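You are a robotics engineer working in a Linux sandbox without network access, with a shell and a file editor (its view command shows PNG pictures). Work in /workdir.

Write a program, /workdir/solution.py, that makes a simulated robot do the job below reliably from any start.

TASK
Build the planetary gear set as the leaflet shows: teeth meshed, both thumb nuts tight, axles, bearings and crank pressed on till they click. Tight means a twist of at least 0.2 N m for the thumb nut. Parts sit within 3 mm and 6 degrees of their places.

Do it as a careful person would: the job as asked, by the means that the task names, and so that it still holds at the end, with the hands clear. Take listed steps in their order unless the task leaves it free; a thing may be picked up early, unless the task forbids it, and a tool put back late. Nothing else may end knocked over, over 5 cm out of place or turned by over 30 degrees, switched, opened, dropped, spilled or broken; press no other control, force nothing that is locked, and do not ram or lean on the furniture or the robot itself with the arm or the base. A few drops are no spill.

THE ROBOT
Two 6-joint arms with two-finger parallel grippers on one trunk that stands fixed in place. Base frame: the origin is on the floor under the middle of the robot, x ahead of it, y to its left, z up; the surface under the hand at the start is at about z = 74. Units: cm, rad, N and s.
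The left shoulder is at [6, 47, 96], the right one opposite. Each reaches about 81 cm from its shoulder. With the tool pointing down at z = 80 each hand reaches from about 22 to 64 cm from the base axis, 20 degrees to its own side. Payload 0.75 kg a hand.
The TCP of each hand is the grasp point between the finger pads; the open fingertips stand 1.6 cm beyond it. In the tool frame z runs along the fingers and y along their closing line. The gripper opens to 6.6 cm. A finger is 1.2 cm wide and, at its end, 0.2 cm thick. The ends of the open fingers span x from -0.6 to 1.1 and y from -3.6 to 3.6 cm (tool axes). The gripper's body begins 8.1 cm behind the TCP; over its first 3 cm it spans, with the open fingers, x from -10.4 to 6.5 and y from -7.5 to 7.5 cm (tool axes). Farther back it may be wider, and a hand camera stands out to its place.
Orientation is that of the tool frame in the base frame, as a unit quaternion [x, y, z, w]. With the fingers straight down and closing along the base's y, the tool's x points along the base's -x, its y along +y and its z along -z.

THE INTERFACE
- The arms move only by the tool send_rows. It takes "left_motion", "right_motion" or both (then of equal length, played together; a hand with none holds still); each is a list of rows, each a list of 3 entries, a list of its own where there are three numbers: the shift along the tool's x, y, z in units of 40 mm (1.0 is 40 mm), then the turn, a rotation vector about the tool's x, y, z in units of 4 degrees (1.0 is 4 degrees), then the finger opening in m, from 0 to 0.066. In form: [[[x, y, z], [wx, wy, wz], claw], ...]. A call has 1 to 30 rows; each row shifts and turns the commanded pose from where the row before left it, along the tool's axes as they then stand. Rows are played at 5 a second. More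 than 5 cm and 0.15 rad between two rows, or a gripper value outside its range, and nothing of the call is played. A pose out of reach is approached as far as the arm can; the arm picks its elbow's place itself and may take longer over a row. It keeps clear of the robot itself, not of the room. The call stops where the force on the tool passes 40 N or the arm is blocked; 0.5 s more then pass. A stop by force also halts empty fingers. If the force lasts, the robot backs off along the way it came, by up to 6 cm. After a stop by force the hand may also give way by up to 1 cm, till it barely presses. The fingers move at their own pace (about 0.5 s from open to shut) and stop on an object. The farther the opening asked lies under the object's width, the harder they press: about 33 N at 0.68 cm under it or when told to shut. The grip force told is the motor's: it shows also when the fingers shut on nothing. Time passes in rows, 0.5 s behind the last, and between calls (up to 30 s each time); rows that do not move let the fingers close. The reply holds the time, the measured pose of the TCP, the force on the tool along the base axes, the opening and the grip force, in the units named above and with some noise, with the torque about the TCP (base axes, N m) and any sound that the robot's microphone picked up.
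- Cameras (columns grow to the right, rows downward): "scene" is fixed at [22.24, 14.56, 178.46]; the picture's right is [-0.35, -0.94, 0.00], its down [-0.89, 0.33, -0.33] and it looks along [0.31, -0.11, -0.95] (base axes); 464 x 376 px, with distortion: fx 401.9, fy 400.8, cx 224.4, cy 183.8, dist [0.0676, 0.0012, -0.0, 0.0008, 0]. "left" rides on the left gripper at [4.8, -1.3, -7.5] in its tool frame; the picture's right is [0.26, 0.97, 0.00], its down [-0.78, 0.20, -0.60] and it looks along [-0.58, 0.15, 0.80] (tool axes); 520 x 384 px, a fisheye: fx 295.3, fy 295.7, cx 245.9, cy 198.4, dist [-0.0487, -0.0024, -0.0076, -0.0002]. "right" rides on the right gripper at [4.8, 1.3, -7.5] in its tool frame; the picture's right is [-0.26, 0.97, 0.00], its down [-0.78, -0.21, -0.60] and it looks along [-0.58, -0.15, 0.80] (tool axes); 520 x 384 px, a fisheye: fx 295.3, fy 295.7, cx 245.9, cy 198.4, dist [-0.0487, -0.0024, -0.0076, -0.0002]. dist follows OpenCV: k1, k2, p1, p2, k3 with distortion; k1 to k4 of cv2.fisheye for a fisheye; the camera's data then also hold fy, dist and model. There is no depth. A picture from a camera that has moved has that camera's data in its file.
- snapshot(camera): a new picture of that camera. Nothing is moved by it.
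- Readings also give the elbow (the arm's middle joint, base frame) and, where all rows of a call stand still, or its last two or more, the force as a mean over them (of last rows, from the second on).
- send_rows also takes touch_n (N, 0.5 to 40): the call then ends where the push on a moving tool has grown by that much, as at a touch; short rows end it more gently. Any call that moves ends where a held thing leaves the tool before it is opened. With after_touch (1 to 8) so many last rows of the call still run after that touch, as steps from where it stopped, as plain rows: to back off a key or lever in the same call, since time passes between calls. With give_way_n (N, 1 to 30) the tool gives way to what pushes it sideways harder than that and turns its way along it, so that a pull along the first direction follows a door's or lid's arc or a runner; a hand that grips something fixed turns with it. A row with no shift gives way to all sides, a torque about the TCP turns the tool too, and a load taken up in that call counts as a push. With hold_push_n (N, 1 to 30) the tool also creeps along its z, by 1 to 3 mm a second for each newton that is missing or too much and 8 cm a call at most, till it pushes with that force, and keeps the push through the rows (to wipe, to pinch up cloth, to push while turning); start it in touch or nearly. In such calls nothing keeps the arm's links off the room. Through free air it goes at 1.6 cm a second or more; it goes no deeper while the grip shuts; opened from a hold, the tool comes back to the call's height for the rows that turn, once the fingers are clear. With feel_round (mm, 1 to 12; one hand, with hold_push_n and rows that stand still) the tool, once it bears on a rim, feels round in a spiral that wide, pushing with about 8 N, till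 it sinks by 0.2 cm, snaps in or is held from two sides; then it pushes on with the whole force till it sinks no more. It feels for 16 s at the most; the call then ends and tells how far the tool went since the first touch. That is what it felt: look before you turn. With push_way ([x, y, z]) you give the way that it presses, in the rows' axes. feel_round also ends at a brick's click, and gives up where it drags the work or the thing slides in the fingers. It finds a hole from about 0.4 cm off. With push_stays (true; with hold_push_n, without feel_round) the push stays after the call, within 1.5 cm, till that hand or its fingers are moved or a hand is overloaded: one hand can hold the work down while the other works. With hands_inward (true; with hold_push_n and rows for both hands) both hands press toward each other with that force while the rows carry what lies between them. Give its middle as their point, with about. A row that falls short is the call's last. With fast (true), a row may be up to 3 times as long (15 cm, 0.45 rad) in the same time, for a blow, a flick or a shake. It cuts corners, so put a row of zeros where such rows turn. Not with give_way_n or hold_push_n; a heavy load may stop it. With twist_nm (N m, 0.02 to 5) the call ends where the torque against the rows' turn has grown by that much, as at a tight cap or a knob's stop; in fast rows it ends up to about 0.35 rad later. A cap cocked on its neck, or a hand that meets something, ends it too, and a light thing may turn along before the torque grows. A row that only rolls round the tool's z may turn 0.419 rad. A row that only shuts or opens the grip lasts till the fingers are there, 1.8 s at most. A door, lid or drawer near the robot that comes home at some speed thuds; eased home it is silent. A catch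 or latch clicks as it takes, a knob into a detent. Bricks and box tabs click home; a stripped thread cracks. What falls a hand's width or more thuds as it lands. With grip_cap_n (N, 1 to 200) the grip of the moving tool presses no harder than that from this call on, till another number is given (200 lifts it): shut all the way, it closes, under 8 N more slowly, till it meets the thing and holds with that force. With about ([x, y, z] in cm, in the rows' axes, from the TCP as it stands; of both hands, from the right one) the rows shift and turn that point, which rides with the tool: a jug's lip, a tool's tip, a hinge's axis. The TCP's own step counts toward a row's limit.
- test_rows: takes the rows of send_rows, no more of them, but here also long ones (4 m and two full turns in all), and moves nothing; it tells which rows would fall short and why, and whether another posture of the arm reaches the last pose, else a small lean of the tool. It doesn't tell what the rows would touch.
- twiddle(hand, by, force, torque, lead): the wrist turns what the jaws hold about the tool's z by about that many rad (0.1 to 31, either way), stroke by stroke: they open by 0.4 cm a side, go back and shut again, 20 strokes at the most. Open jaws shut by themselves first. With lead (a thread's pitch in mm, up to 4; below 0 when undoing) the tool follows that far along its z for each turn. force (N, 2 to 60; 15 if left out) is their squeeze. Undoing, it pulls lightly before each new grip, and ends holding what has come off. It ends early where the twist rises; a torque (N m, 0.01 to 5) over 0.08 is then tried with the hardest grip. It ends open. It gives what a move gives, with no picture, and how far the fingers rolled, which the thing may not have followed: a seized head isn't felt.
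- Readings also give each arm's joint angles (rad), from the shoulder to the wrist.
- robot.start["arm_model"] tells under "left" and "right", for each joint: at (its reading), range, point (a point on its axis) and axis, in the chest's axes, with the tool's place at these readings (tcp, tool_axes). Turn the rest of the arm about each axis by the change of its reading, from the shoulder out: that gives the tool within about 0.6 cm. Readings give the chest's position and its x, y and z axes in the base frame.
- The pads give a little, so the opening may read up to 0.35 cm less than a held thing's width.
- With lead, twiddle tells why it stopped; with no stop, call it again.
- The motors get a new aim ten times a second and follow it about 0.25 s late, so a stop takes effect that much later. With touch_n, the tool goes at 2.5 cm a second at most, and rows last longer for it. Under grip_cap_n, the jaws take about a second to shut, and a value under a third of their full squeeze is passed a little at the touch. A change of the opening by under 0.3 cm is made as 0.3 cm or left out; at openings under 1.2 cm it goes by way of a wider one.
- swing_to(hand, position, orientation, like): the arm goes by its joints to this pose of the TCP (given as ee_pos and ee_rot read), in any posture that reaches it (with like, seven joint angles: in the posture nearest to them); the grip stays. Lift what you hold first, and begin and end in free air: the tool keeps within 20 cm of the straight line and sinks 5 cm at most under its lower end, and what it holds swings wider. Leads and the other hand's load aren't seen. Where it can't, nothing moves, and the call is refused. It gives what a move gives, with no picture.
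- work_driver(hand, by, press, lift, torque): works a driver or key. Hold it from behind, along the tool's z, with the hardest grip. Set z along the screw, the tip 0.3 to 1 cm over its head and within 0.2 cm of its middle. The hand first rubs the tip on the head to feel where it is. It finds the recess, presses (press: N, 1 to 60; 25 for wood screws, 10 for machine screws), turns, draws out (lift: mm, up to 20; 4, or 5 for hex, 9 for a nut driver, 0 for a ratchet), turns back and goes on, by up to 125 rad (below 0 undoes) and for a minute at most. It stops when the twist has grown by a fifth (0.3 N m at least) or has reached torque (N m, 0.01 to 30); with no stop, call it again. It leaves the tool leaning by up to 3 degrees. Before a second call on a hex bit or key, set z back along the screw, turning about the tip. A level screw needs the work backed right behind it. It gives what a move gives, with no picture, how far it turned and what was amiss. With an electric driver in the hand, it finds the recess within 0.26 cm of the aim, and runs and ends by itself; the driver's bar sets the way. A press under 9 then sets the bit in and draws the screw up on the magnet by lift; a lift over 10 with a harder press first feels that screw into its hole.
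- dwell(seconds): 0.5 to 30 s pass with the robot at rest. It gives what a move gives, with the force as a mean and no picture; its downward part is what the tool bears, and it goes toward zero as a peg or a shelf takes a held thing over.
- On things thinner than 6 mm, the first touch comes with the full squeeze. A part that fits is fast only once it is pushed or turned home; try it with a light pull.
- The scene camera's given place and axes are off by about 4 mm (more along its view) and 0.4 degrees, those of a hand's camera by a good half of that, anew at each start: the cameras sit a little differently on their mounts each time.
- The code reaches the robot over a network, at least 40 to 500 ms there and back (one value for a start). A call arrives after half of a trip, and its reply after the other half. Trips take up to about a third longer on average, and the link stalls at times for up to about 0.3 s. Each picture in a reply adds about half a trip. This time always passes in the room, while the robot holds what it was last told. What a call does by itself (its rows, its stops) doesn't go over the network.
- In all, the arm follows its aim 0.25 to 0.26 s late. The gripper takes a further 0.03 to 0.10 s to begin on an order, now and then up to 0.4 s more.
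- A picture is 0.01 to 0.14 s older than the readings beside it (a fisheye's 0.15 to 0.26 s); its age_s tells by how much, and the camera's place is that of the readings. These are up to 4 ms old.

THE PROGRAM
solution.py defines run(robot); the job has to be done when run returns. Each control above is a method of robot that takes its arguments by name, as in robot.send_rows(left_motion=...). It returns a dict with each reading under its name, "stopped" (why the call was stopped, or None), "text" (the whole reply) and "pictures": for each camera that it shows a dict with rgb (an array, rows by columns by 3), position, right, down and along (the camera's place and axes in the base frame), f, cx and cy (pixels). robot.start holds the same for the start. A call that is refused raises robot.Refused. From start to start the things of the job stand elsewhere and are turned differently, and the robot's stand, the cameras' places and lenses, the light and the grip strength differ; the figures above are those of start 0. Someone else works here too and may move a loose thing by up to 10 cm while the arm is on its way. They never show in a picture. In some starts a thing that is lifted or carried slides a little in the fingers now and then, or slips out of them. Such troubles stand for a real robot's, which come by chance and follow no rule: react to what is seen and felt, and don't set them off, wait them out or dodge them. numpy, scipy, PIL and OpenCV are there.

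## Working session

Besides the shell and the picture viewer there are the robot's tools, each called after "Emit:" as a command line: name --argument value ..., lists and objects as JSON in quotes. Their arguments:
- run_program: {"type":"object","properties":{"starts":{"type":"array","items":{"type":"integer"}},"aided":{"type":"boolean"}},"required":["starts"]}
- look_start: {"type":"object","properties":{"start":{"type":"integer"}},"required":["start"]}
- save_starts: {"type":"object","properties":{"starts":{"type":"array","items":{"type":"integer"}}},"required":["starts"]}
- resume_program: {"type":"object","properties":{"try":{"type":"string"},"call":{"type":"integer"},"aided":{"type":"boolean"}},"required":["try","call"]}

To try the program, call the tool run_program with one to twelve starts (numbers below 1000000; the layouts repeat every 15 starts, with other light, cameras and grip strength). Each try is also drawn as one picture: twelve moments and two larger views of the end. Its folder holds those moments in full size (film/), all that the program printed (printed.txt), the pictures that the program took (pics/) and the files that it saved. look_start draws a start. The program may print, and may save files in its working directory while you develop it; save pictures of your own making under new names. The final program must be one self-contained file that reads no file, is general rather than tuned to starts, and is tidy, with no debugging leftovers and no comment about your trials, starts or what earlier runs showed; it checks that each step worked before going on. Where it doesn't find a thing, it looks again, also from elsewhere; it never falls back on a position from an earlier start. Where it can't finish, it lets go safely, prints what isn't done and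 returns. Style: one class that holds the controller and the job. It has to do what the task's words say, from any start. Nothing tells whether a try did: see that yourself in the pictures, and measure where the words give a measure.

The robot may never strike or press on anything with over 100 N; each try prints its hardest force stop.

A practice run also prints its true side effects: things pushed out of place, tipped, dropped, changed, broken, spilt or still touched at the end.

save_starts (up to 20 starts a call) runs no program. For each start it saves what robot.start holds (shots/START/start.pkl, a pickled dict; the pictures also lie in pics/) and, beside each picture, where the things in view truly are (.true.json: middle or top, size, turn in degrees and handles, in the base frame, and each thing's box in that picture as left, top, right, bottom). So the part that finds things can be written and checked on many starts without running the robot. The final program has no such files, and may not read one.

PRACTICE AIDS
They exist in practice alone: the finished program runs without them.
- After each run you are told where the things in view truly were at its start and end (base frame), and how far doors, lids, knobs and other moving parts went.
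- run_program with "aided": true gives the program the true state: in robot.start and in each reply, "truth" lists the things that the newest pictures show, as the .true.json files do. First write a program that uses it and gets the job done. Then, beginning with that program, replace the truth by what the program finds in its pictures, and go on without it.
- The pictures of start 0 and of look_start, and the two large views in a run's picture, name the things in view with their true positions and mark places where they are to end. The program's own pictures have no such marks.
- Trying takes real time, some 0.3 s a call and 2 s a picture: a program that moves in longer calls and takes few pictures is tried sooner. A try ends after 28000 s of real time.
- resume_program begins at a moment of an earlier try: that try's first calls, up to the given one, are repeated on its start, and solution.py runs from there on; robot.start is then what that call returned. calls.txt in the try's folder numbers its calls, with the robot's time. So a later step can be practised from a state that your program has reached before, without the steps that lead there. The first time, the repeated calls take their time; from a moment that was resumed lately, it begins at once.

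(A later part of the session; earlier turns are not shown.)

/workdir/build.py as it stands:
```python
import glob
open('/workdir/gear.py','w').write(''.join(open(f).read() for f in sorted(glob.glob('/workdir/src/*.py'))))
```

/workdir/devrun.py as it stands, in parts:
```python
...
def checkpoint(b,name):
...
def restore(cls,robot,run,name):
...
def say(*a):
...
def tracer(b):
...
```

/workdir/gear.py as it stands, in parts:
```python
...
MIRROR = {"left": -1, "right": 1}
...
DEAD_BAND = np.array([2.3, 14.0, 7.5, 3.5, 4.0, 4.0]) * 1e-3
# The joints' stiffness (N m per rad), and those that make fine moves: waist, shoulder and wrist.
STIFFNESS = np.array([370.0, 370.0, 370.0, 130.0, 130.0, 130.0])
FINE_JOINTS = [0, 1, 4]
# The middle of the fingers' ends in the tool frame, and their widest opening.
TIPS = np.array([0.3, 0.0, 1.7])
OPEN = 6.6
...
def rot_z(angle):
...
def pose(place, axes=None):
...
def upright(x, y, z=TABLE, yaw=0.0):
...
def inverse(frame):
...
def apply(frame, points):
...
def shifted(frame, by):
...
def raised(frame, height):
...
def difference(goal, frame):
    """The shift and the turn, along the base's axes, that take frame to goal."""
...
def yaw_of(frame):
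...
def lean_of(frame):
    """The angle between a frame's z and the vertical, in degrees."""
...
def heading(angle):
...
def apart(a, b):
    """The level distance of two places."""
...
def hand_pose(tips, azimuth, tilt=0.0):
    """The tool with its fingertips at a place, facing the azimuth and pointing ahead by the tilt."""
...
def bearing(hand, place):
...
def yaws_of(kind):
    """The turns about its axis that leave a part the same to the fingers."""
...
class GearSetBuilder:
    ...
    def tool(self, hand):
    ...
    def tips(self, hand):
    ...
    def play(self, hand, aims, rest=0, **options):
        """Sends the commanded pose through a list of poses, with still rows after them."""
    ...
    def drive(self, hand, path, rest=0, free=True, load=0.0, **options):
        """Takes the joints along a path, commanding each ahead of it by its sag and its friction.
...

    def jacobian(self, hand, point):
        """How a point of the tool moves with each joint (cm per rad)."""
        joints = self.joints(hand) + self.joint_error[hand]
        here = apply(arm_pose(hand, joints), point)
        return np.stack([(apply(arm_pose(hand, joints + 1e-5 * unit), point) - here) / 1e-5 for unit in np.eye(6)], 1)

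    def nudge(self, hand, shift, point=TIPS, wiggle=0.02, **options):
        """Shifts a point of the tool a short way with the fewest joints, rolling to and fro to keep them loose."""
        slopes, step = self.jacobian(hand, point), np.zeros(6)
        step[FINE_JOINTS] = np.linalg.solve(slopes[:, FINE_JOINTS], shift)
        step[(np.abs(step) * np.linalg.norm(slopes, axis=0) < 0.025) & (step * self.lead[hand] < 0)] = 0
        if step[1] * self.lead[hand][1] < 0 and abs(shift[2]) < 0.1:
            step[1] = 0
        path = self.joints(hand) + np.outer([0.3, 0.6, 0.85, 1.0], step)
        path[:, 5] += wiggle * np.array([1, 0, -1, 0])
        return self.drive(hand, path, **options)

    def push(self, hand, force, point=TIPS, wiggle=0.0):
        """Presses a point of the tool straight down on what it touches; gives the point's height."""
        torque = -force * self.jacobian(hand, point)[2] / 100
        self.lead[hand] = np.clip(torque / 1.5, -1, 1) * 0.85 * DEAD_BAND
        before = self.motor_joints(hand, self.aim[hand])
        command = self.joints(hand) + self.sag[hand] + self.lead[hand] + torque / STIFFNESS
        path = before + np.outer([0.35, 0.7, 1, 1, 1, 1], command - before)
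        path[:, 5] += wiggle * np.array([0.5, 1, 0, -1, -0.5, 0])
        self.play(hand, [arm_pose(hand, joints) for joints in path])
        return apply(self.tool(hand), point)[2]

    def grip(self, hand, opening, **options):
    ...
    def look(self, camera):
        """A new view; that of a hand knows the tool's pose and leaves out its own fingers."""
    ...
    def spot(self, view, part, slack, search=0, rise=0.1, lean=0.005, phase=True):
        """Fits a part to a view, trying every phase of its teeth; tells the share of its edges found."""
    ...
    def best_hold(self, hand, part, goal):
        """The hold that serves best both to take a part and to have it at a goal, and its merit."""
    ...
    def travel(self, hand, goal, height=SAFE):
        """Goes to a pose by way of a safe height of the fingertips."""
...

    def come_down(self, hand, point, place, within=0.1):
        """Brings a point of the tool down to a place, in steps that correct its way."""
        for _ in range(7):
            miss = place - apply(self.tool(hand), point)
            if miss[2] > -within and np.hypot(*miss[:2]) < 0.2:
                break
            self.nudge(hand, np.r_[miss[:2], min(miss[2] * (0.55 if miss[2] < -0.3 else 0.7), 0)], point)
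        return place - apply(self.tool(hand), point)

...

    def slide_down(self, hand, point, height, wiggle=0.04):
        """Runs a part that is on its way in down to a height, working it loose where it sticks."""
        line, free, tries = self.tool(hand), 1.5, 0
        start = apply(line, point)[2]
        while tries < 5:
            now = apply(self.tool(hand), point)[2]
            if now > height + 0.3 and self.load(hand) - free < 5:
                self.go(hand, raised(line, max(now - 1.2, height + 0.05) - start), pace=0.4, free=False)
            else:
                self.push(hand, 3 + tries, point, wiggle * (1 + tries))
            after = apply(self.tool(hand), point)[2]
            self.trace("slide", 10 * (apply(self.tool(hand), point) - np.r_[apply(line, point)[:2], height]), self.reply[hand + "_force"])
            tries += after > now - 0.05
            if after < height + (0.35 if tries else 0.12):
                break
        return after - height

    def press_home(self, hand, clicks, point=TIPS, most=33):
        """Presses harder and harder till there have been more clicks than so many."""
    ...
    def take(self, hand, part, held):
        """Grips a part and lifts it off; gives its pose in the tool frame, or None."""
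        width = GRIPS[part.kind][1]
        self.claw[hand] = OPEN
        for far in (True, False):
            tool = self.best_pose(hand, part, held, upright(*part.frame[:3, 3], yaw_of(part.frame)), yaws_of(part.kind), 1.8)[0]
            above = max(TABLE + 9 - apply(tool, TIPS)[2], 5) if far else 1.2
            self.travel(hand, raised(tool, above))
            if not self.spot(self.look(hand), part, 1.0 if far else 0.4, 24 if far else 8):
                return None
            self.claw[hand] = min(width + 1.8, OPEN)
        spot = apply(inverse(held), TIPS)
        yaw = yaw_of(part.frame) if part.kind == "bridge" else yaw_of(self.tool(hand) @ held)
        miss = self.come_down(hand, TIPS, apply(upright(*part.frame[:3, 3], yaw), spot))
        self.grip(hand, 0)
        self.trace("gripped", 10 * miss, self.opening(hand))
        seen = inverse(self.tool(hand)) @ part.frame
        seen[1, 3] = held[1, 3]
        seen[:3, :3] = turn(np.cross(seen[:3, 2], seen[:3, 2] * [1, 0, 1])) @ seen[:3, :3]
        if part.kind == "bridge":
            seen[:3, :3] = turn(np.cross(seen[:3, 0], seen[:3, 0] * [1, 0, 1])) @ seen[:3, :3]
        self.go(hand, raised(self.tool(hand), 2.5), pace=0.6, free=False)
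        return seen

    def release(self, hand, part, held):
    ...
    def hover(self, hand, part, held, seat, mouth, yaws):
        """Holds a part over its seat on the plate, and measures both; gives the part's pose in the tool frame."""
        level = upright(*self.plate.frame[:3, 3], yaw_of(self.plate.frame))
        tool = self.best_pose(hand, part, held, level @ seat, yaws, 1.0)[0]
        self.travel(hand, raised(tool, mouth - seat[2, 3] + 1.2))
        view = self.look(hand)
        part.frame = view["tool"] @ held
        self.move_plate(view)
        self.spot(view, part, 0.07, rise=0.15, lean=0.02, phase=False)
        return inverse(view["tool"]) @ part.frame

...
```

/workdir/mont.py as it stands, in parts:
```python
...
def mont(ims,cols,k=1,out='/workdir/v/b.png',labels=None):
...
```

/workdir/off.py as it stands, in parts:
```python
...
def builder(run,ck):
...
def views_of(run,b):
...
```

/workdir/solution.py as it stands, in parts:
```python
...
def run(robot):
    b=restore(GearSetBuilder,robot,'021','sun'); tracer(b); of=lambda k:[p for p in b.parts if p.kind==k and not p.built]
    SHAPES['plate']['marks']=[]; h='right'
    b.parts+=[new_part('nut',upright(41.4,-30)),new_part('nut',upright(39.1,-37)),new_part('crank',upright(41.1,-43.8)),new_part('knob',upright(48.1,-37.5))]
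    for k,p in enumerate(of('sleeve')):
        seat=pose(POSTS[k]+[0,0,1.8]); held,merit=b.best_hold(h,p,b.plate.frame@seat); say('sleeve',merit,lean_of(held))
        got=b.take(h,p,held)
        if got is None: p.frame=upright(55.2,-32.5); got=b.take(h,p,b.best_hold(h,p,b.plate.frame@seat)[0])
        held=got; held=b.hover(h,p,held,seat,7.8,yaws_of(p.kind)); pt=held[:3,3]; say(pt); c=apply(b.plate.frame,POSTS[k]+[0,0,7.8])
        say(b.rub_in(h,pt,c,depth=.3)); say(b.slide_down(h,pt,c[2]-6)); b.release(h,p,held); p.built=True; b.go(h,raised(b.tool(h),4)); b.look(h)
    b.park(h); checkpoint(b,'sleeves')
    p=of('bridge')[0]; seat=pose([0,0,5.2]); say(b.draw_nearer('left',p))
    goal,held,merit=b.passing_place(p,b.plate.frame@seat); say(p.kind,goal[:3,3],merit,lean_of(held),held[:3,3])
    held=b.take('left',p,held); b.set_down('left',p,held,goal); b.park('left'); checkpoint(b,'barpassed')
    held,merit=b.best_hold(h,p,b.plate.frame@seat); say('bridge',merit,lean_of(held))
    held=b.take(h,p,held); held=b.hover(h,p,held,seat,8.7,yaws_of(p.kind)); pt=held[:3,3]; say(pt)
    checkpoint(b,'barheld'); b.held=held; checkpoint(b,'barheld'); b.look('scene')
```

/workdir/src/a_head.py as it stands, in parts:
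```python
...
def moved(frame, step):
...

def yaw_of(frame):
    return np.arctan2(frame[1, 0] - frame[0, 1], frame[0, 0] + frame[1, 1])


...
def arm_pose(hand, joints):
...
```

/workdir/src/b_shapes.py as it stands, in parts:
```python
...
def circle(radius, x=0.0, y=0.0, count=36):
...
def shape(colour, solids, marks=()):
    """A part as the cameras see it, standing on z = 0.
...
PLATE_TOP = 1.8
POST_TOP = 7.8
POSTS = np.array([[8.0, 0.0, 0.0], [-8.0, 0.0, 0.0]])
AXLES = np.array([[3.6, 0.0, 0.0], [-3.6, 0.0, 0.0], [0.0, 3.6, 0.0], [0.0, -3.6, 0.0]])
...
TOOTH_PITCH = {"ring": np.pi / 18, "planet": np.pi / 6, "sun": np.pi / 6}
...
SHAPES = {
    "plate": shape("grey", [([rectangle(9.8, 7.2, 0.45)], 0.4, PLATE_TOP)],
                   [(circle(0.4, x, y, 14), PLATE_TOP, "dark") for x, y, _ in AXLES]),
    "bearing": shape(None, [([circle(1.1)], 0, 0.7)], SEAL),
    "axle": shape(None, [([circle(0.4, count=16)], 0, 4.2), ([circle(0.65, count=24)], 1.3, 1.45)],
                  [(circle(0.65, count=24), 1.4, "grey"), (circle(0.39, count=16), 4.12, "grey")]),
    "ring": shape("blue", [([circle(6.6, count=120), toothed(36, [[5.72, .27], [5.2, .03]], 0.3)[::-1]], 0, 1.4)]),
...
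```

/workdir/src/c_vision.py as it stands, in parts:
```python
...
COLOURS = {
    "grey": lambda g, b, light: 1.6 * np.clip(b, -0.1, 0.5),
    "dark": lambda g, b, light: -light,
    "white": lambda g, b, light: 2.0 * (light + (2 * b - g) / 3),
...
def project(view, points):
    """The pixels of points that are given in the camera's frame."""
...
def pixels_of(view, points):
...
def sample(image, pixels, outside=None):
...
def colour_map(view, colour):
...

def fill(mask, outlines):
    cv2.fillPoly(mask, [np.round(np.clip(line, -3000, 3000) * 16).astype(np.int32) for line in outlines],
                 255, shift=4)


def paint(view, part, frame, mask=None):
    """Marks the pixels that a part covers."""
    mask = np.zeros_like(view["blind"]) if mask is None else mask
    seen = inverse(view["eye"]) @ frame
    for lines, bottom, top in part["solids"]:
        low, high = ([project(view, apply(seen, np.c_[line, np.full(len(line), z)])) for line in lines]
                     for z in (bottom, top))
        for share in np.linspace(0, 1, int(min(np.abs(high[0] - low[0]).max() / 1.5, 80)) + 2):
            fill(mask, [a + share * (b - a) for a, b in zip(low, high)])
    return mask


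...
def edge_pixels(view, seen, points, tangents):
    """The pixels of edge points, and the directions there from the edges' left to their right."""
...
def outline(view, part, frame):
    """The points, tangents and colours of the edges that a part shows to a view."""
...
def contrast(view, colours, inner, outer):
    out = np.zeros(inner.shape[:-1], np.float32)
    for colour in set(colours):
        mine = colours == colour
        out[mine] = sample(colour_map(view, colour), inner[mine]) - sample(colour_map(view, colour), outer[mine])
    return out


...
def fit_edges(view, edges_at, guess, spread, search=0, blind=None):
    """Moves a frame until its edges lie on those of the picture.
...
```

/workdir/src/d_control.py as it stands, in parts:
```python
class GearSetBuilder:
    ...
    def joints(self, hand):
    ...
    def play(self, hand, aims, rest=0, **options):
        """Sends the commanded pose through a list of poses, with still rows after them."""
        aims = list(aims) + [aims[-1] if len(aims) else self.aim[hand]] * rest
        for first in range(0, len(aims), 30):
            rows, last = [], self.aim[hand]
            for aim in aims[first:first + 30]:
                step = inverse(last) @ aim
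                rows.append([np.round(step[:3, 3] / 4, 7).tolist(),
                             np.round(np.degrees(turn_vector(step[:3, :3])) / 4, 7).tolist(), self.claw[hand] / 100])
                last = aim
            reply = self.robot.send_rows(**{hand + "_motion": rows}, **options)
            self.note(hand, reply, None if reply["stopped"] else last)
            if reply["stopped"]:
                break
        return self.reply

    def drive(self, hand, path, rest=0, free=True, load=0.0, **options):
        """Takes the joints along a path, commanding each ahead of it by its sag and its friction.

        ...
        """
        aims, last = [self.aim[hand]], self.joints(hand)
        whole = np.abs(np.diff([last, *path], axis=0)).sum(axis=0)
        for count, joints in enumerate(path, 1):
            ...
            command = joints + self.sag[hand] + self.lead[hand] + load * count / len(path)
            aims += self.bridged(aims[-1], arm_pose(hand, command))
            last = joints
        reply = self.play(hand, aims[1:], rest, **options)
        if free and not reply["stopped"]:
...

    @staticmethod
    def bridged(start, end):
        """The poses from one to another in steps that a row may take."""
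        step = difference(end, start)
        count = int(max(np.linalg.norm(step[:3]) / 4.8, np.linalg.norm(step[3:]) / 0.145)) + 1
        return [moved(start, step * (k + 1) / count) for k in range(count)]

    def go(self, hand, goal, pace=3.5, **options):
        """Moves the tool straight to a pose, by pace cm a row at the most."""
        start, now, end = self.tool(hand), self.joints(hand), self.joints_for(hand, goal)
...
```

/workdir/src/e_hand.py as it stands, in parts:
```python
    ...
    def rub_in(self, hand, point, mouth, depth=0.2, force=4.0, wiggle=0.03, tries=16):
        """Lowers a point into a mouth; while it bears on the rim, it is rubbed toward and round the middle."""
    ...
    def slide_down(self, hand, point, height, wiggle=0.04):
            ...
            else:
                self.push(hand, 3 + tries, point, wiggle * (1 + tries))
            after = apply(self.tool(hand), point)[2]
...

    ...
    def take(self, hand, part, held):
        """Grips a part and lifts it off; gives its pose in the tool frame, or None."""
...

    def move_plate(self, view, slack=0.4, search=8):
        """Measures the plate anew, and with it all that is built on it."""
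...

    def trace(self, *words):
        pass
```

View /workdir/v/b.png

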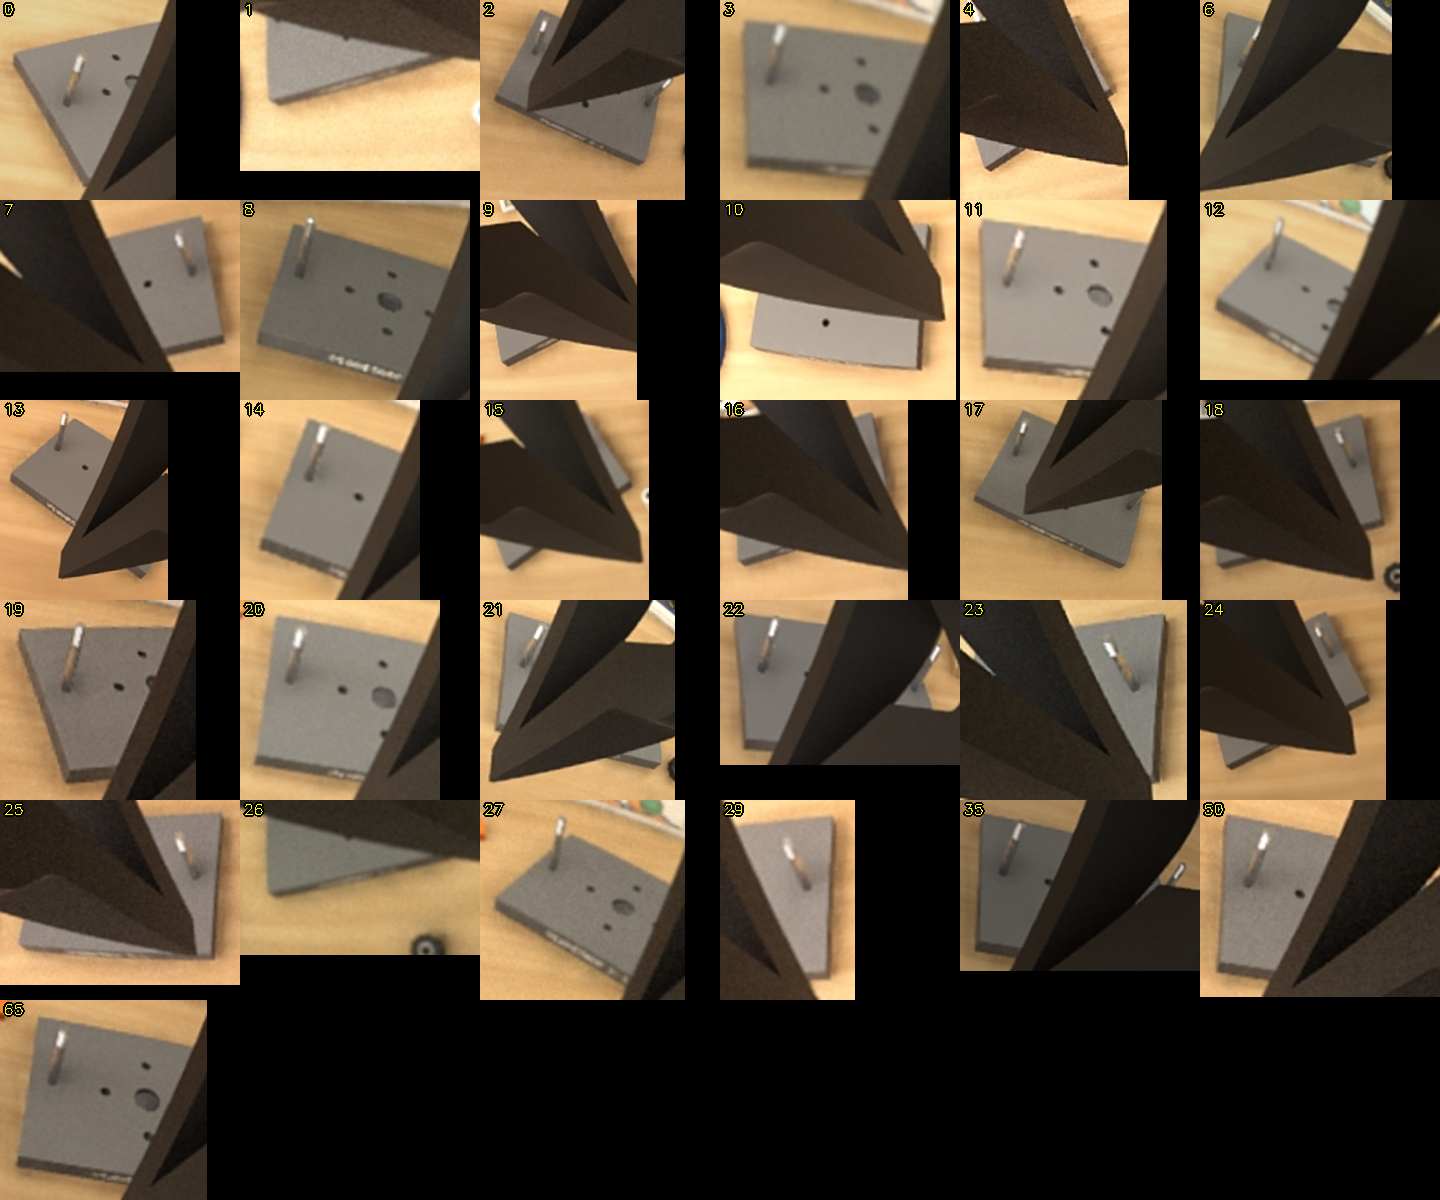

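```bash
cd /workdir && python3 - <<'E'
s=open('src/c_vision.py').read()
s=s.replace('''    "grey": lambda g, b, light: 1.6 * np.clip(b, -0.1, 0.5),
''','''    "steel": lambda g, b, light: 1.6 * np.clip(b, -0.1, 0.5),
    "grey": lambda g, b, light: np.clip(1.2 * b - light, -0.3, 0.9),
''')
s=s.replace('''def paint(view, part, frame, mask=None):
    """Marks the pixels that a part covers."""
    mask = np.zeros_like(view["blind"]) if mask is None else mask
    seen = inverse(view["eye"]) @ frame
    for lines, bottom, top in part["solids"]:
        low, high = ([project(view, apply(seen, np.c_[line, np.full(len(line), z)])) for line in lines]
                     for z in (bottom, top))
        for share in np.linspace(0, 1, int(min(np.abs(high[0] - low[0]).max() / 1.5, 80)) + 2):
            fill(mask, [a + share * (b - a) for a, b in zip(low, high)])
    return mask
''','''def slices(view, form, frame):
    """Level cuts through a shape, close enough to cover it in a view: their heights and outlines in pixels."""
    seen = inverse(view["eye"]) @ frame
    for lines, bottom, top in form["solids"]:
        low, high = ([project(view, apply(seen, np.c_[line, np.full(len(line), z)])) for line in lines]
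                     for z in (bottom, top))
        for share in np.linspace(0, 1, int(min(np.abs(high[0] - low[0]).max() / 1.5, 80)) + 2):
            yield frame[2, 3] + bottom + share * (top - bottom), [a + share * (b - a) for a, b in zip(low, high)]


def paint(view, form, frame, mask=None):
    """Marks the pixels that a shape covers."""
    mask = np.zeros_like(view["blind"]) if mask is None else mask
    for _, outlines in slices(view, form, frame):
        fill(mask, outlines)
    return mask


def skyline(view, forms):
    """For each pixel, the height at which its ray first meets one of the (shape, frame) pairs."""
    heights = np.zeros(view["blind"].shape, np.float32)
    for height, outlines in sorted((cut for form in forms for cut in slices(view, *form)), key=lambda cut: cut[0]):
        fill(heights, outlines, height)
    return heights
''')
s=s.replace('''def fill(mask, outlines):
    cv2.fillPoly(mask, [np.round(np.clip(line, -3000, 3000) * 16).astype(np.int32) for line in outlines],
                 255, shift=4)''','''def fill(mask, outlines, value=255):
    cv2.fillPoly(mask, [np.round(np.clip(line, -3000, 3000) * 16).astype(np.int32) for line in outlines],
                 float(value), shift=4)''')
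s=s.replace('''        out[mine] = sample(colour_map(view, colour), inner[mine]) - sample(colour_map(view, colour), outer[mine])
''','''        if colour == "any":
            ratio = (sample(view["rgb"], inner[mine]) + 12) / (sample(view["rgb"], outer[mine]) + 12)
            out[mine] = 0.5 * np.minimum(np.linalg.norm(np.log(ratio), axis=-1), 0.45)
        else:
            out[mine] = sample(colour_map(view, colour), inner[mine]) - sample(colour_map(view, colour), outer[mine])
''')
s+='''def joint_outline(view, forms, cover, origin):
    """The edges that several (shape, frame) pairs show past all that may cover them, in the frame origin."""
    heights, edges = skyline(view, forms + cover), []
    for form, frame in forms:
        points, tangents, colours = outline(view, form, frame)
        if len(points):
            pixels, normals = edge_pixels(view, inverse(view["eye"]) @ frame, points, tangents)
            before = np.maximum(*(sample(heights, pixels + off * normals) for off in (2.2, 4.0)))
            shown = before < apply(frame, points)[:, 2] + 0.2
            local = inverse(origin) @ frame
            edges.append((apply(local, points[shown]), tangents[shown] @ local[:3, :3].T, colours[shown]))
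    return tuple(np.concatenate(column) for column in zip(*edges))


'''
open('src/c_vision.py','w').write(s)
s=open('src/b_shapes.py').read()
s=s.replace('''1.4, "grey"), (circle(0.39, count=16), 4.12, "grey")]),''','''1.4, "steel"), (circle(0.39, count=16), 4.12, "steel")]),''')
s=s.replace('''    "bearing": shape(None''','''    "post": shape("any", [([circle(0.4, count=16)], PLATE_TOP, POST_TOP - 0.1)]),
    "shaft": shape("any", [([circle(0.4, count=16)], 2.9, 7.3)]),
    "bearing": shape(None''')
open('src/b_shapes.py','w').write(s)
s=open('src/e_hand.py').read()
i=s.index("    def move_plate("); j=s.index("    def trace(")
s=s[:i]+'''    def assembly(self):
        """The (shape, frame) pairs that are fast on the plate, and those that lie on it with some play."""
        fast = [(SHAPES["plate"], self.plate.frame)]
        fast += [(SHAPES["post"], self.plate.frame @ pose(post)) for post in POSTS]
        loose = []
        for part in self.parts:
            if part.built:
                (loose if part.kind in TOOTH_PITCH else fast).append((SHAPES[part.kind], part.frame))
                if part.kind == "sun":
                    fast.append((SHAPES["shaft"], part.frame))
        return fast, loose

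    def move_plate(self, view, slack=0.4, search=8):
        """Measures the plate anew, and with it all that is built on it."""
        before, blind = self.plate.frame, np.zeros_like(view["blind"])
        for part in self.parts:
            if part is not self.plate and part.kind != "rack" and not part.built:
                paint(view, SHAPES[part.kind], part.frame, blind)
        edges = joint_outline(view, *self.assembly(), before)
        frame, share, count, info = fit_edges(view, lambda _: edges, before,
                                              [slack, slack, 0.25, 0.015, 0.015, 0.1 * slack], search, blind)
        self.trace("spot", "plate", share, count, 10 * difference(frame, before)[:3], np.degrees(difference(frame, before)[3:]))
        self.debug = edges, blind, info
        if share < 0.5 or count < 25:
            return False
        for part in self.parts:
            if part.built or part is self.plate:
                part.frame = frame @ inverse(before) @ part.frame
        return True

'''+s[j:]
open('src/e_hand.py','w').write(s)
E
python3 build.py
cat >> off.py <<'E'
def draw_plate(v,b,k=2):
    edges,blind,info=b.debug
    im=cv2.resize(np.ascontiguousarray(v['raw'][...,::-1]),None,fx=k,fy=k,interpolation=cv2.INTER_CUBIC)
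    bl=cv2.dilate(v['blind']|blind,np.ones((5,5),np.uint8)); pix=pixels_of(v,apply(b.plate.frame,edges[0]))
    for u,ok in zip(pix,sample(bl,pix,255)==0):
        if ok: cv2.circle(im,tuple(int(x) for x in (u*k+(k-1)/2)*16),16,(0,255,0),-1,cv2.LINE_AA,4)
    return cv2.rotate(im,cv2.ROTATE_180)
E
cat > t1.py <<'E'
from off import *
ims=[]
for run,idx in (('022',2),('023',2),('022',3),('021',19)):
    b=builder('021','sun'); b.trace=lambda *a: print(*a)
    for q in b.parts:
        if q.built and q.kind=='axle': q.frame=b.plate.frame@pose(AXLES[np.argmin(apart(apply(b.plate.frame,AXLES),q.frame[:3,3]))]+[0,0,.6])
        if q.built and q.kind=='sun': q.frame=b.plate.frame@upright(0,0,1.3,yaw_of(inverse(b.plate.frame)@q.frame))
    V=views_of(run,b); p=[q for q in b.parts if q.kind=='sleeve'][0]
    v=V[idx](); held=inverse(hand_pose([0,0,1.9+.12],0,np.radians(24))); held[:3,3]=[1.05,0,3.42]
    if idx==2: p.frame=v['tool']@held
    if idx==3: p.frame=b.plate.frame@pose([8,0,1.8]); p.built=True
    b.move_plate(v); print(apply(b.plate.frame,[8,0,7.8]))
    ims.append(draw_plate(v,b)[300:,130:900])
mont(ims,2)
E
python3 t1.py
```

```text
spot plate 0.8134556574923547 266 [-2.3  -0.69  1.11] [ 0.28 -0.09  0.27]
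[ 46.69 -21.64  81.87]
spot plate 0.746031746031746 141 [-0.09 -1.32  1.21] [-0.36 -0.07 -0.28]
[ 46.84 -21.59  81.97]
spot plate 0.782608695652174 234 [-2.53 -0.88  1.93] [0.2  0.08 0.4 ]
[ 46.71 -21.65  81.98]
spot plate 0.6900269541778976 256 [0.09 0.01 0.04] [-0.15 -0.43  0.11]
[ 46.86 -21.5   81.81]
```

View /workdir/v/b.png

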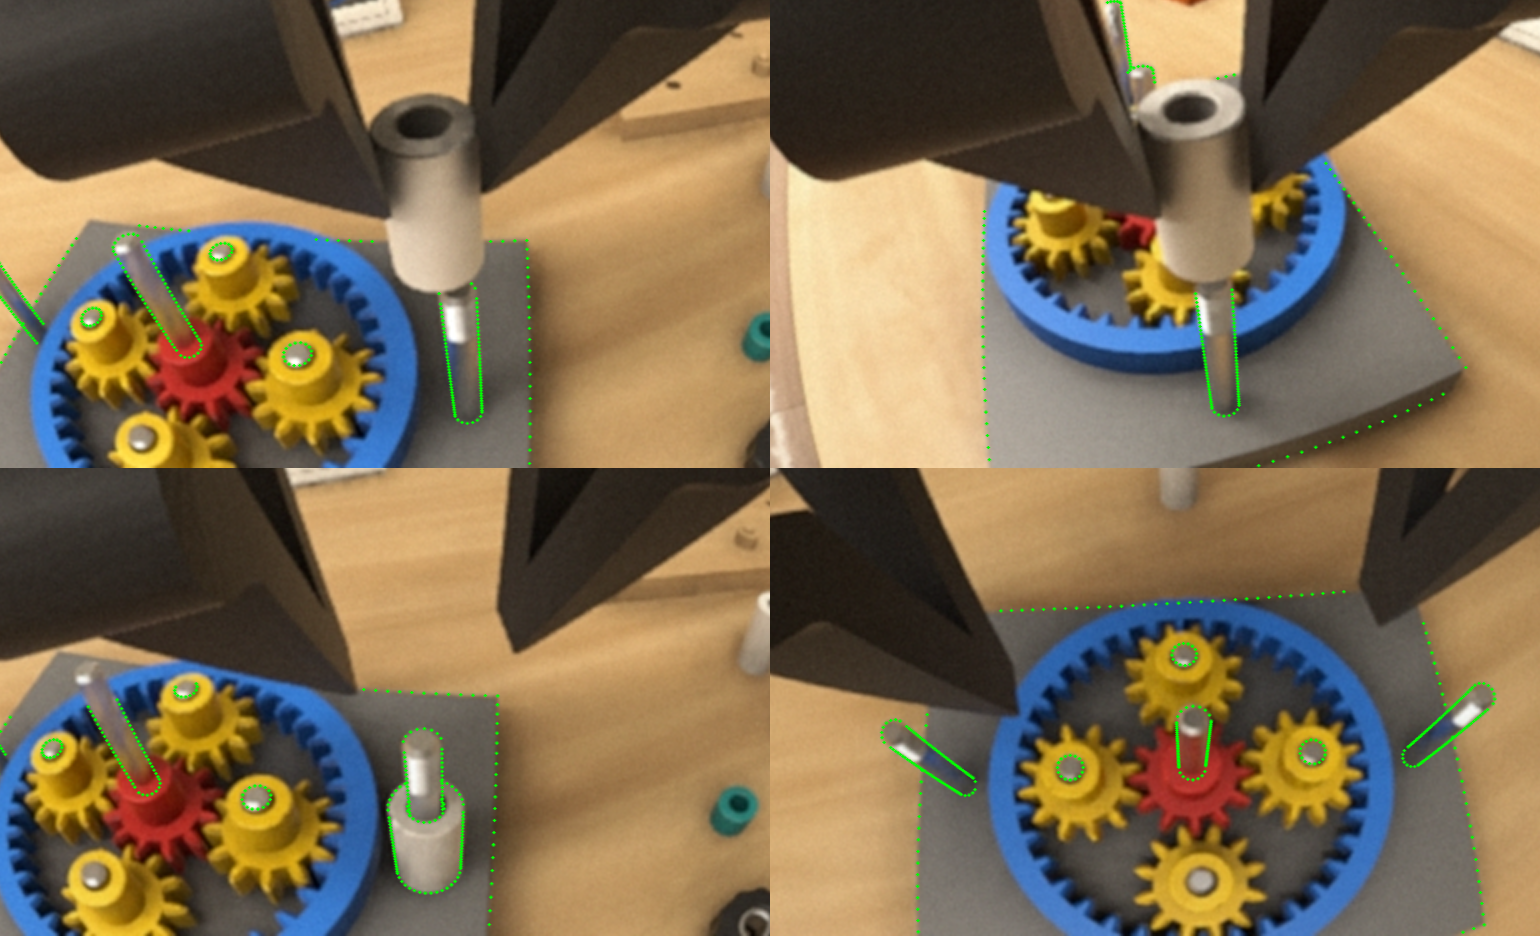

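```bash
cd /workdir && python3 - <<'E'
s=open('src/b_shapes.py').read()
s=s.replace('''0.4, PLATE_TOP)],
                   [(circle(0.4, x, y, 14), PLATE_TOP, "dark") for x, y, _ in AXLES]),''','''0.4, PLATE_TOP)]),''')
s=s.replace("1.3, 1.45)]","1.2, 1.32)]").replace("count=24), 1.4, \"steel\")","count=24), 1.32, \"steel\")")
open('src/b_shapes.py','w').write(s)
s=open('src/e_hand.py').read()
s=s.replace('''        fast = [(SHAPES["plate"], self.plate.frame)]
''','''        axles = [part.frame[:3, 3] for part in self.parts if part.built and part.kind == "axle"]
        holes = [(circle(0.4, *hole[:2], 14), PLATE_TOP, "dark") for hole in AXLES
                 if all(apart(axle, apply(self.plate.frame, hole)) > 1 for axle in axles)]
        fast = [(dict(SHAPES["plate"], marks=holes), self.plate.frame)]
''')
s=s.replace("wiggle * (1 + tries))","wiggle * (1 + 0.5 * tries))")
open('src/e_hand.py','w').write(s)
s=open('src/d_control.py').read()
s=s.replace('''        aims = list(aims) + [aims[-1] if len(aims) else self.aim[hand]] * rest
''','''        aims = [step for start, end in zip([self.aim[hand], *aims], aims) for step in bridged(start, end)]
        aims += [aims[-1] if aims else self.aim[hand]] * rest
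''')
s=s.replace("aims, last = [self.aim[hand]], self.joints(hand)","aims, last = [], self.joints(hand)").replace("aims += self.bridged(aims[-1], arm_pose(hand, command))","aims.append(arm_pose(hand, command))").replace("self.play(hand, aims[1:], rest","self.play(hand, aims, rest")
i=s.index("    @staticmethod\n    def bridged"); j=s.index("    def go(")
s=s[:i]+s[j:]
open('src/d_control.py','w').write(s)
s=open('src/a_head.py').read()
s=s.replace('''def yaw_of(''','''def bridged(start, end):
    """The poses from one to another, in steps that a row may take."""
    step = difference(end, start)
    count = int(max(np.linalg.norm(step[:3]) / 4.8, np.linalg.norm(step[3:]) / 0.145)) + 1
    return [moved(start, step * (k + 1) / count) for k in range(count)]


def yaw_of(''')
open('src/a_head.py','w').write(s)
s=open('solution.py').read()
s=s.replace("    SHAPES['plate']['marks']=[]; h='right'\n","""    h='right'
    for q in b.parts:
        if q.built and q.kind=='axle': q.frame=b.plate.frame@pose(AXLES[np.argmin(apart(apply(b.plate.frame,AXLES),q.frame[:3,3]))]+[0,0,.6])
        if q.built and q.kind=='sun': q.frame=b.plate.frame@upright(0,0,1.3,yaw_of(inverse(b.plate.frame)@q.frame))
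""").replace("p.built=True; b.go","p.built=True; p.frame=b.plate.frame@seat; b.go").replace("say(b.rub_in(h,pt,c,depth=.3));","assert b.rub_in(h,pt,c,depth=.3);")
open('solution.py','w').write(s)
E
python3 build.py
```

```text
(no output)
```

Emit:
resume_program --try "021_start2" --call 531

```text
start 2: the program ran to its end; ended at 1262 s after 138 calls; force stops 0; side effects: pg bridge is still touched; picture: runs/024_start2/film.png
truly, at the start (base frame, cm): gear set base middle [50.0, -13.8, 77.9], turned -110.0 degrees; planet gear middle [37.4, 21.2, 75.3], turned -95.0 degrees; planet gear middle [45.0, 30.6, 75.3], turned -100.0 degrees; planet gear middle [47.0, 20.1, 75.3], turned -78.0 degrees; planet gear middle [52.9, 29.1, 75.3], turned -85.0 degrees; ring gear middle [49.7, 7.8, 74.7], turned -100.0 degrees; sun gear middle [61.5, -37.0, 78.5], turned -102.0 degrees; bridge bar middle [64.1, 15.4, 74.5], turned -81.0 degrees; spacer sleeve middle [63.4, -18.9, 75.7], turned -90.0 degrees; spacer sleeve middle [52.9, -38.1, 75.7], turned -95.0 degrees; shaft collar middle [46.3, -31.9, 74.5], turned -112.0 degrees; planet axle middle [66.3, -36.5, 76.3], turned -102.0 degrees; planet axle middle [65.4, -40.6, 76.3], turned -102.0 degrees; planet axle middle [64.6, -44.7, 76.3], turned -102.0 degrees; planet axle middle [63.8, -48.8, 76.3], turned -102.0 degrees; ball bearing middle [60.3, -42.9, 76.5], turned -102.0 degrees
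truly, at the end (base frame, cm): gear set base middle [50.1, -13.8, 77.9], turned -109.0 degrees; planet gear middle [48.9, -17.2, 77.2], turned -128.0 degrees; planet gear middle [51.3, -10.3, 77.2], turned -156.0 degrees; planet gear middle [53.5, -15.0, 77.2], turned -96.0 degrees; planet gear middle [46.7, -12.6, 77.2], turned -127.0 degrees; ring gear middle [50.1, -13.8, 76.5], turned -104.0 degrees; sun gear middle [50.1, -13.8, 79.0], turned -125.0 degrees; bridge bar middle [50.0, -13.5, 84.7], turned 70.0 degrees; spacer sleeve middle [47.4, -21.4, 77.5], turned -117.0 degrees; spacer sleeve middle [52.7, -6.3, 77.5], turned -74.0 degrees; shaft collar middle [46.3, -31.9, 74.5], turned -112.0 degrees; planet axle middle [46.7, -12.6, 76.7], turned -65.0 degrees; thumb nut middle [41.7, -29.9, 74.7], turned -113.0 degrees; ball bearing middle [59.2, -47.9, 76.5], turned -100.0 degrees; thumb nut middle [39.4, -36.9, 74.7], turned -104.0 degrees; crank wheel middle [41.4, -43.7, 75.2], turned -84.0 degrees
```

```bash
cd /workdir && cat runs/024_start2/say.txt; python3 mont.py 024 4 0.7 ' -12:'
```

```text
sleeve 6.082629584728192 156.0
    spot sleeve 0.92 88 [-5.4 -1.4 -0.1] [0.  0.1 0. ] 
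    spot sleeve 0.71 68 [-1.5 -1.3  1.5] [0.1 0.1 0. ] 
    gripped [0.  1.3 0.2] 1.61 
    spot plate 0.85 276 [-2.1 -0.6  0.9] [ 0.3 -0.2  0.4] 
    spot sleeve 0.7 46 [-0.3  0.1 -0.6] [ 0.6  0.9 -0. ] 
[1.09 0.01 3.59]
    rub [-1.9 -0.6  2.3] [-1.6 -0.8  0.8] 
    rub [-0.4 -0.2  0.6] [-1.7 -1.5  0.7] 
    rub [ 0.6 -0.  -2.1] [-0.8  0.2  1.1] 
    rub [ 0.3 -0.2 -2.9] [-0.3  0.7  0.6] 
    rub [-0.6  0.1 -6.2] [-2.2 -1.9  0.4] 
    slide [-0.1  0.  42.5] [0.3 0.2 1. ] 
    slide [-0.2 -0.7 30.4] [-0.1  1.   2. ] 
    slide [-0.1 -0.3 19. ] [-0.3  0.3  1.6] 
    slide [-0.4 -0.6  7.6] [0.1 0.4 1.6] 
    slide [-0.4 -0.6  1.5] [-1.6  0.3  2.9] 
    slide [-1.1 -0.6  1.4] [-0.4  0.   4.8] 
0.13675387348445156
sleeve 6.812316859447885 164.0
    spot sleeve 0.95 91 [-6.6 -1.7  0.8] [ 0.2  0.1 -0. ] 
    spot sleeve 0.06 6 [ 0.9 -0.1  0.1] [-0.  0.  0.] 
    spot sleeve 0.96 92 [-1.2 -1.2  1.1] [ 0.2  0.1 -0. ] 
    spot sleeve 0.91 87 [-1.  -0.9  1. ] [0.2 0.  0. ] 
    gripped [ 0.5  0.6 -0.5] 1.6 
    spot plate 0.67 115 [ 0.9  1.4 -0.8] [-0.4  0.2 -0.3] 
    spot sleeve 0.55 34 [-0.1  0.3 -0.4] [0.5 0.7 0. ] 
[0.82 0.   3.67]
    rub [-2.2 -0.6  4.1] [-2.6 -0.9  0.8] 
    rub [-0.2  0.2 -0.6] [-1.7 -2.1  1.3] 
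    rub [-0.3  0.3 -2.6] [-5.5 -4.1 -0.6] 
    rub [ 0.1 -0.2 -5.6] [-5.  -4.7 -0.5] 
    slide [ 0.3 -0.7 44.7] [ 0.4 -0.6  3.1] 
    slide [ 0.7 -0.2 44.1] [-6.4 -4.3 14.7] 
    slide [-0.8 -1.2 40.7] [ 0.4  0.4 -0.1] 
    slide [ 0.2 -0.7 31.1] [-5.3 -3.7  1.2] 
    slide [ 0.1 -0.6 21.6] [ 0.3 -0.3  1. ] 
    slide [-1.2 -1.3  9.6] [-2.  -1.   1.4] 
    slide [-0.5 -1.   3. ] [-5.5 -3.9  0.3] 
    slide [-1.  -1.2  0.9] [-0.2  0.8  0.3] 
0.08881569800807654
CHECKPOINT sleeves 609
    spot bridge 1.0 132 [-1.4 -2.7 -1.4] [-0.3  0.3 -1.3] 
    spot bridge 1.0 105 [ 0.4  0.5 -0. ] [ 0.2 -0.   0.2] 
    hook [ 0.2 -0.2  0.7] [-1.1  1.2  1.3] 
    draw [62.6 15.9 74.4] [ 6.  -3.4 -2.5] 
    draw [58.7 18.  74.8] [ 4.9 -1.9 -2.5] 
    draw [54.5 20.4 74.9] [ 4.8 -2.2 -2. ] 
    draw [50.2 22.7 75. ] [ 3.  -2.1 -2.7] 
True
bridge [42.5  1.  74. ] 5.674751241032807 175.99999999999997 [-2.67  0.    2.28]
    spot bridge 1.0 126 [ 2.  -0.9  0.5] [-0.1 -0.1  0. ] 
    spot bridge 0.99 122 [-0.2  0.9 -0.4] [-0.1  0.1  0. ] 
    gripped [-0.5 -1.5  0.5] 3.12 
CHECKPOINT barpassed 651
bridge 5.670493428285207 168.00000000000003
    spot bridge 0.98 87 [-1.7 -2.4  0.3] [-0.   0.1 -0.5] 
    spot bridge 0.99 95 [-0.3 -1.2 -0.1] [ 0.   0.1 -0.1] 
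    gripped [0.8 0.1 0.9] 3.14 
    spot plate 0.9 47 [ 0.3 -0.1  0.5] [ 0.1 -0.1 -0.1] 
    spot bridge 0.95 84 [ 0.7  1.2 -0.3] [ 0.1  1.1 -0.9] 
[ 0.19 -0.03  2.06]
CHECKPOINT barheld 668
CHECKPOINT barheld 668
19
```

View /workdir/v/b.png

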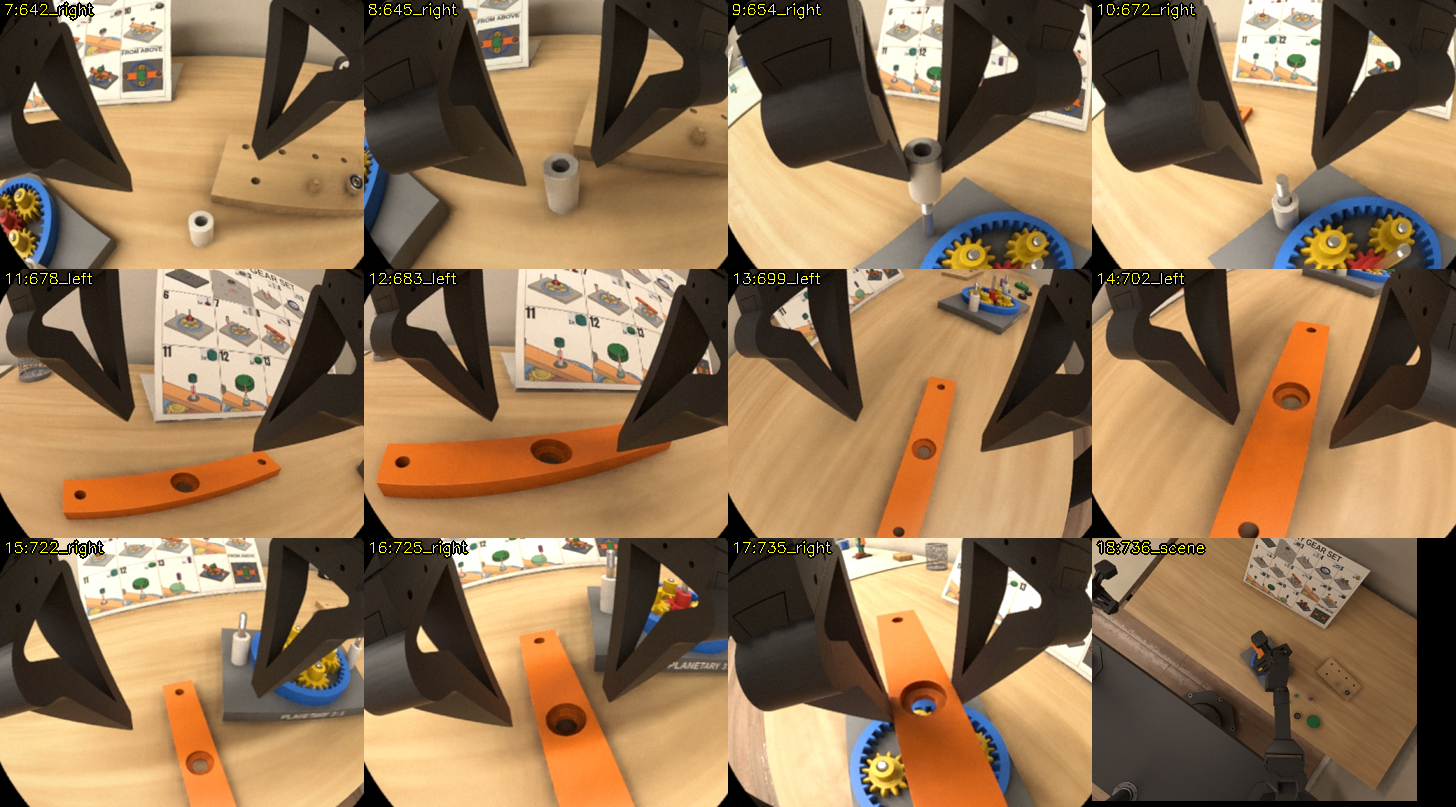

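```bash
cd /workdir && python3 - <<'E'
s=open('src/d_control.py').read()
i=s.index("    def jacobian("); j=s.index("    def push(")
s=s[:i]+'''    def jacobian(self, hand, point):
        """How a point of the tool moves (cm per rad) and the tool turns with each joint."""
        joints = self.joints(hand) + self.joint_error[hand]
        here = arm_pose(hand, joints) @ pose(point)
        return np.stack([difference(arm_pose(hand, joints + 1e-5 * unit) @ pose(point), here) / 1e-5
                         for unit in np.eye(6)], axis=1)

    def nudge(self, hand, shift, yaw, point=TIPS, wiggle=0.02):
        """Moves a point of the tool a short way with the fewest joints, rolling to and fro to keep them loose."""
        slopes, step = self.jacobian(hand, point), np.zeros(6)
        step[FINE_JOINTS] = np.linalg.solve(slopes[np.ix_([0, 1, 2, 5], FINE_JOINTS)], np.r_[shift, yaw])
        slight = np.abs(step) * np.linalg.norm(slopes[:3], axis=0) < 0.025
        slight[1] |= abs(shift[2]) < 0.1
        slight[5] = False
        step[slight & (step * self.lead[hand] < 0)] = 0
        path = self.joints(hand) + np.outer([0.3, 0.6, 0.85, 1.0], step)
        path[:, 5] += wiggle * np.array([1, 0, -1, 0])
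        return self.drive(hand, path)

'''+s[j:]
open('src/d_control.py','w').write(s)
s=open('src/a_head.py').read()
s=s.replace("waist, shoulder and wrist.","waist, shoulder, wrist and roll.").replace("FINE_JOINTS = [0, 1, 4]","FINE_JOINTS = [0, 1, 4, 5]")
open('src/a_head.py','w').write(s)
s=open('src/e_hand.py').read()
i=s.index("    def come_down("); j=s.index("    def slide_down(")
s=s[:i]+'''    def come_down(self, hand, place, point=TIPS, within=0.1):
        """Brings a point of the tool down to a place, in steps that correct its way."""
        for _ in range(7):
            miss = place - apply(self.tool(hand), point)
            if miss[2] > -within and np.hypot(*miss[:2]) < 0.2:
                break
            self.nudge(hand, np.r_[miss[:2], min(miss[2] * (0.55 if miss[2] < -0.3 else 0.7), 0)], 0, point)
        return place - apply(self.tool(hand), point)

    def rub_in(self, hand, held, mouth, depth=0.25, force=4.0, wiggle=0.03, tries=16):
        """Lowers a held part into a mouth; while it bears on the rim, it is rubbed toward and round the middle."""
        sag, free, rubs = self.sag[hand], self.load(hand), 0
        for _ in range(tries + 10):
            miss = difference(mouth, self.tool(hand) @ held)
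            if miss[2] > depth or rubs > tries:
                break
            load = self.load(hand) - free
            side = miss[:2]
            if load > 1.5 and miss[2] > -0.25:
                rubs += 1
                side = side + 0.018 * max(rubs - 4, 0) * heading(1.1 * rubs)[:2]
                side *= np.clip(np.linalg.norm(side), 0.1, 0.2) / (np.linalg.norm(side) + 1e-9)
            down = np.clip((force - load) / 15, 0, 0.25) if miss[2] > -0.45 else -0.55 * miss[2]
            self.nudge(hand, np.r_[side, -down], np.clip(miss[5], -0.05, 0.05), held[:3, 3], wiggle)
            miss = -difference(mouth, self.tool(hand) @ held)
            self.trace("rub", 10 * miss[:3] @ rot_z(bearing(hand, mouth[:3, 3])), np.degrees(miss[3:]), self.reply[hand + "_force"])
        self.sag[hand] = sag
        return miss[2] > depth

'''+s[j:]
s=s.replace("self.come_down(hand, TIPS, ","self.come_down(hand, ")
s=s.replace('''        self.travel(hand, raised(tool, mouth - seat[2, 3] + 1.2))
''','''        aside = 4.5 * tool[:3, 1] * -MIRROR[hand] if part.kind == "bridge" else 0
        self.travel(hand, shifted(raised(tool, mouth - seat[2, 3] + 1.2), aside))
''')
open('src/e_hand.py','w').write(s)
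E
python3 build.py
cat > solution.py <<'E'
import sys; sys.path.insert(0,'/workdir')
from gear import *
from devrun import *
def run(robot):
    b=restore(GearSetBuilder,robot,'024','barheld'); tracer(b); of=lambda k:[p for p in b.parts if p.kind==k and not p.built]
    h='right'; p=of('bridge')[0]; seat=pose([0,0,5.2]); held=b.held
    held=b.hover(h,p,held,seat,8.7,yaws_of(p.kind)); pt=held[:3,3]; say(pt)
    yaw=np.pi*round(yaw_of(inverse(b.plate.frame)@p.frame)/np.pi); at=lambda z:b.plate.frame@upright(0,0,z,yaw)
    b.go(h,at(9.7)@inverse(held),pace=1.5); say(b.come_down(h,at(8.9)[:3,3],pt))
    assert b.rub_in(h,held,at(7.8),depth=.4,force=3,wiggle=.01); b.look(h); say(b.slide_down(h,pt,at(5.2)[2,3],wiggle=.01)); b.release(h,p,held); p.built=True; p.frame=at(5.2)
    b.claw[h]=OPEN; b.go(h,raised(b.tool(h),4)); v=b.look(h); b.move_plate(v); b.spot(v,p,.2,4,rise=.4,lean=.02); say((inverse(b.plate.frame)@p.frame)[:3,3]); p.frame=at(5.2)
    checkpoint(b,'bridge')
    p=of('bearing')[0]; seat=pose([0,0,6.2]); held,merit=b.best_hold(h,p,b.plate.frame@seat); say('bearing',merit,lean_of(held))
    held=b.take(h,p,held); held=b.hover(h,p,held,seat,8.7,yaws_of(p.kind)); pt=held[:3,3]; say(pt); clicks=b.clicks
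    yaw=yaw_of(inverse(b.plate.frame)@p.frame); at=lambda z:b.plate.frame@upright(0,0,z,yaw)
    assert b.rub_in(h,held,at(8.7),depth=.3); say(b.slide_down(h,pt,at(6.2-(pt[2]-1.85))[2,3])); b.release(h,p,held)
    b.claw[h]=1.35; c=at(6.2)[:3,3]; b.go(h,hand_pose(c+[0,0,2.8],yaw_of(b.plate.frame)+np.pi)); b.look(h); b.go(h,hand_pose(c+[0,0,1.3],yaw_of(b.plate.frame)+np.pi),pace=.7); b.come_down(h,c+[0,0,.5]); say(b.press_home(h,clicks),b.tips(h)-c)
    b.grip(h,2.5); b.go(h,raised(b.tool(h),5)); p.frame=at(5.6); p.built=True; b.look(h); checkpoint(b,'bearing2')
    for k,p in enumerate(of('nut')):
        seat=pose(POSTS[k]+[0,0,6.2]); held,merit=b.best_hold(h,p,b.plate.frame@seat); say('nut',merit,lean_of(held))
        held=b.take(h,p,held); held=b.hover(h,p,held,seat,7.8,yaws_of(p.kind)); pt=held[:3,3]; say(pt); b.held=held; checkpoint(b,'nutheld'); break
E
```

```text
(no output)
```

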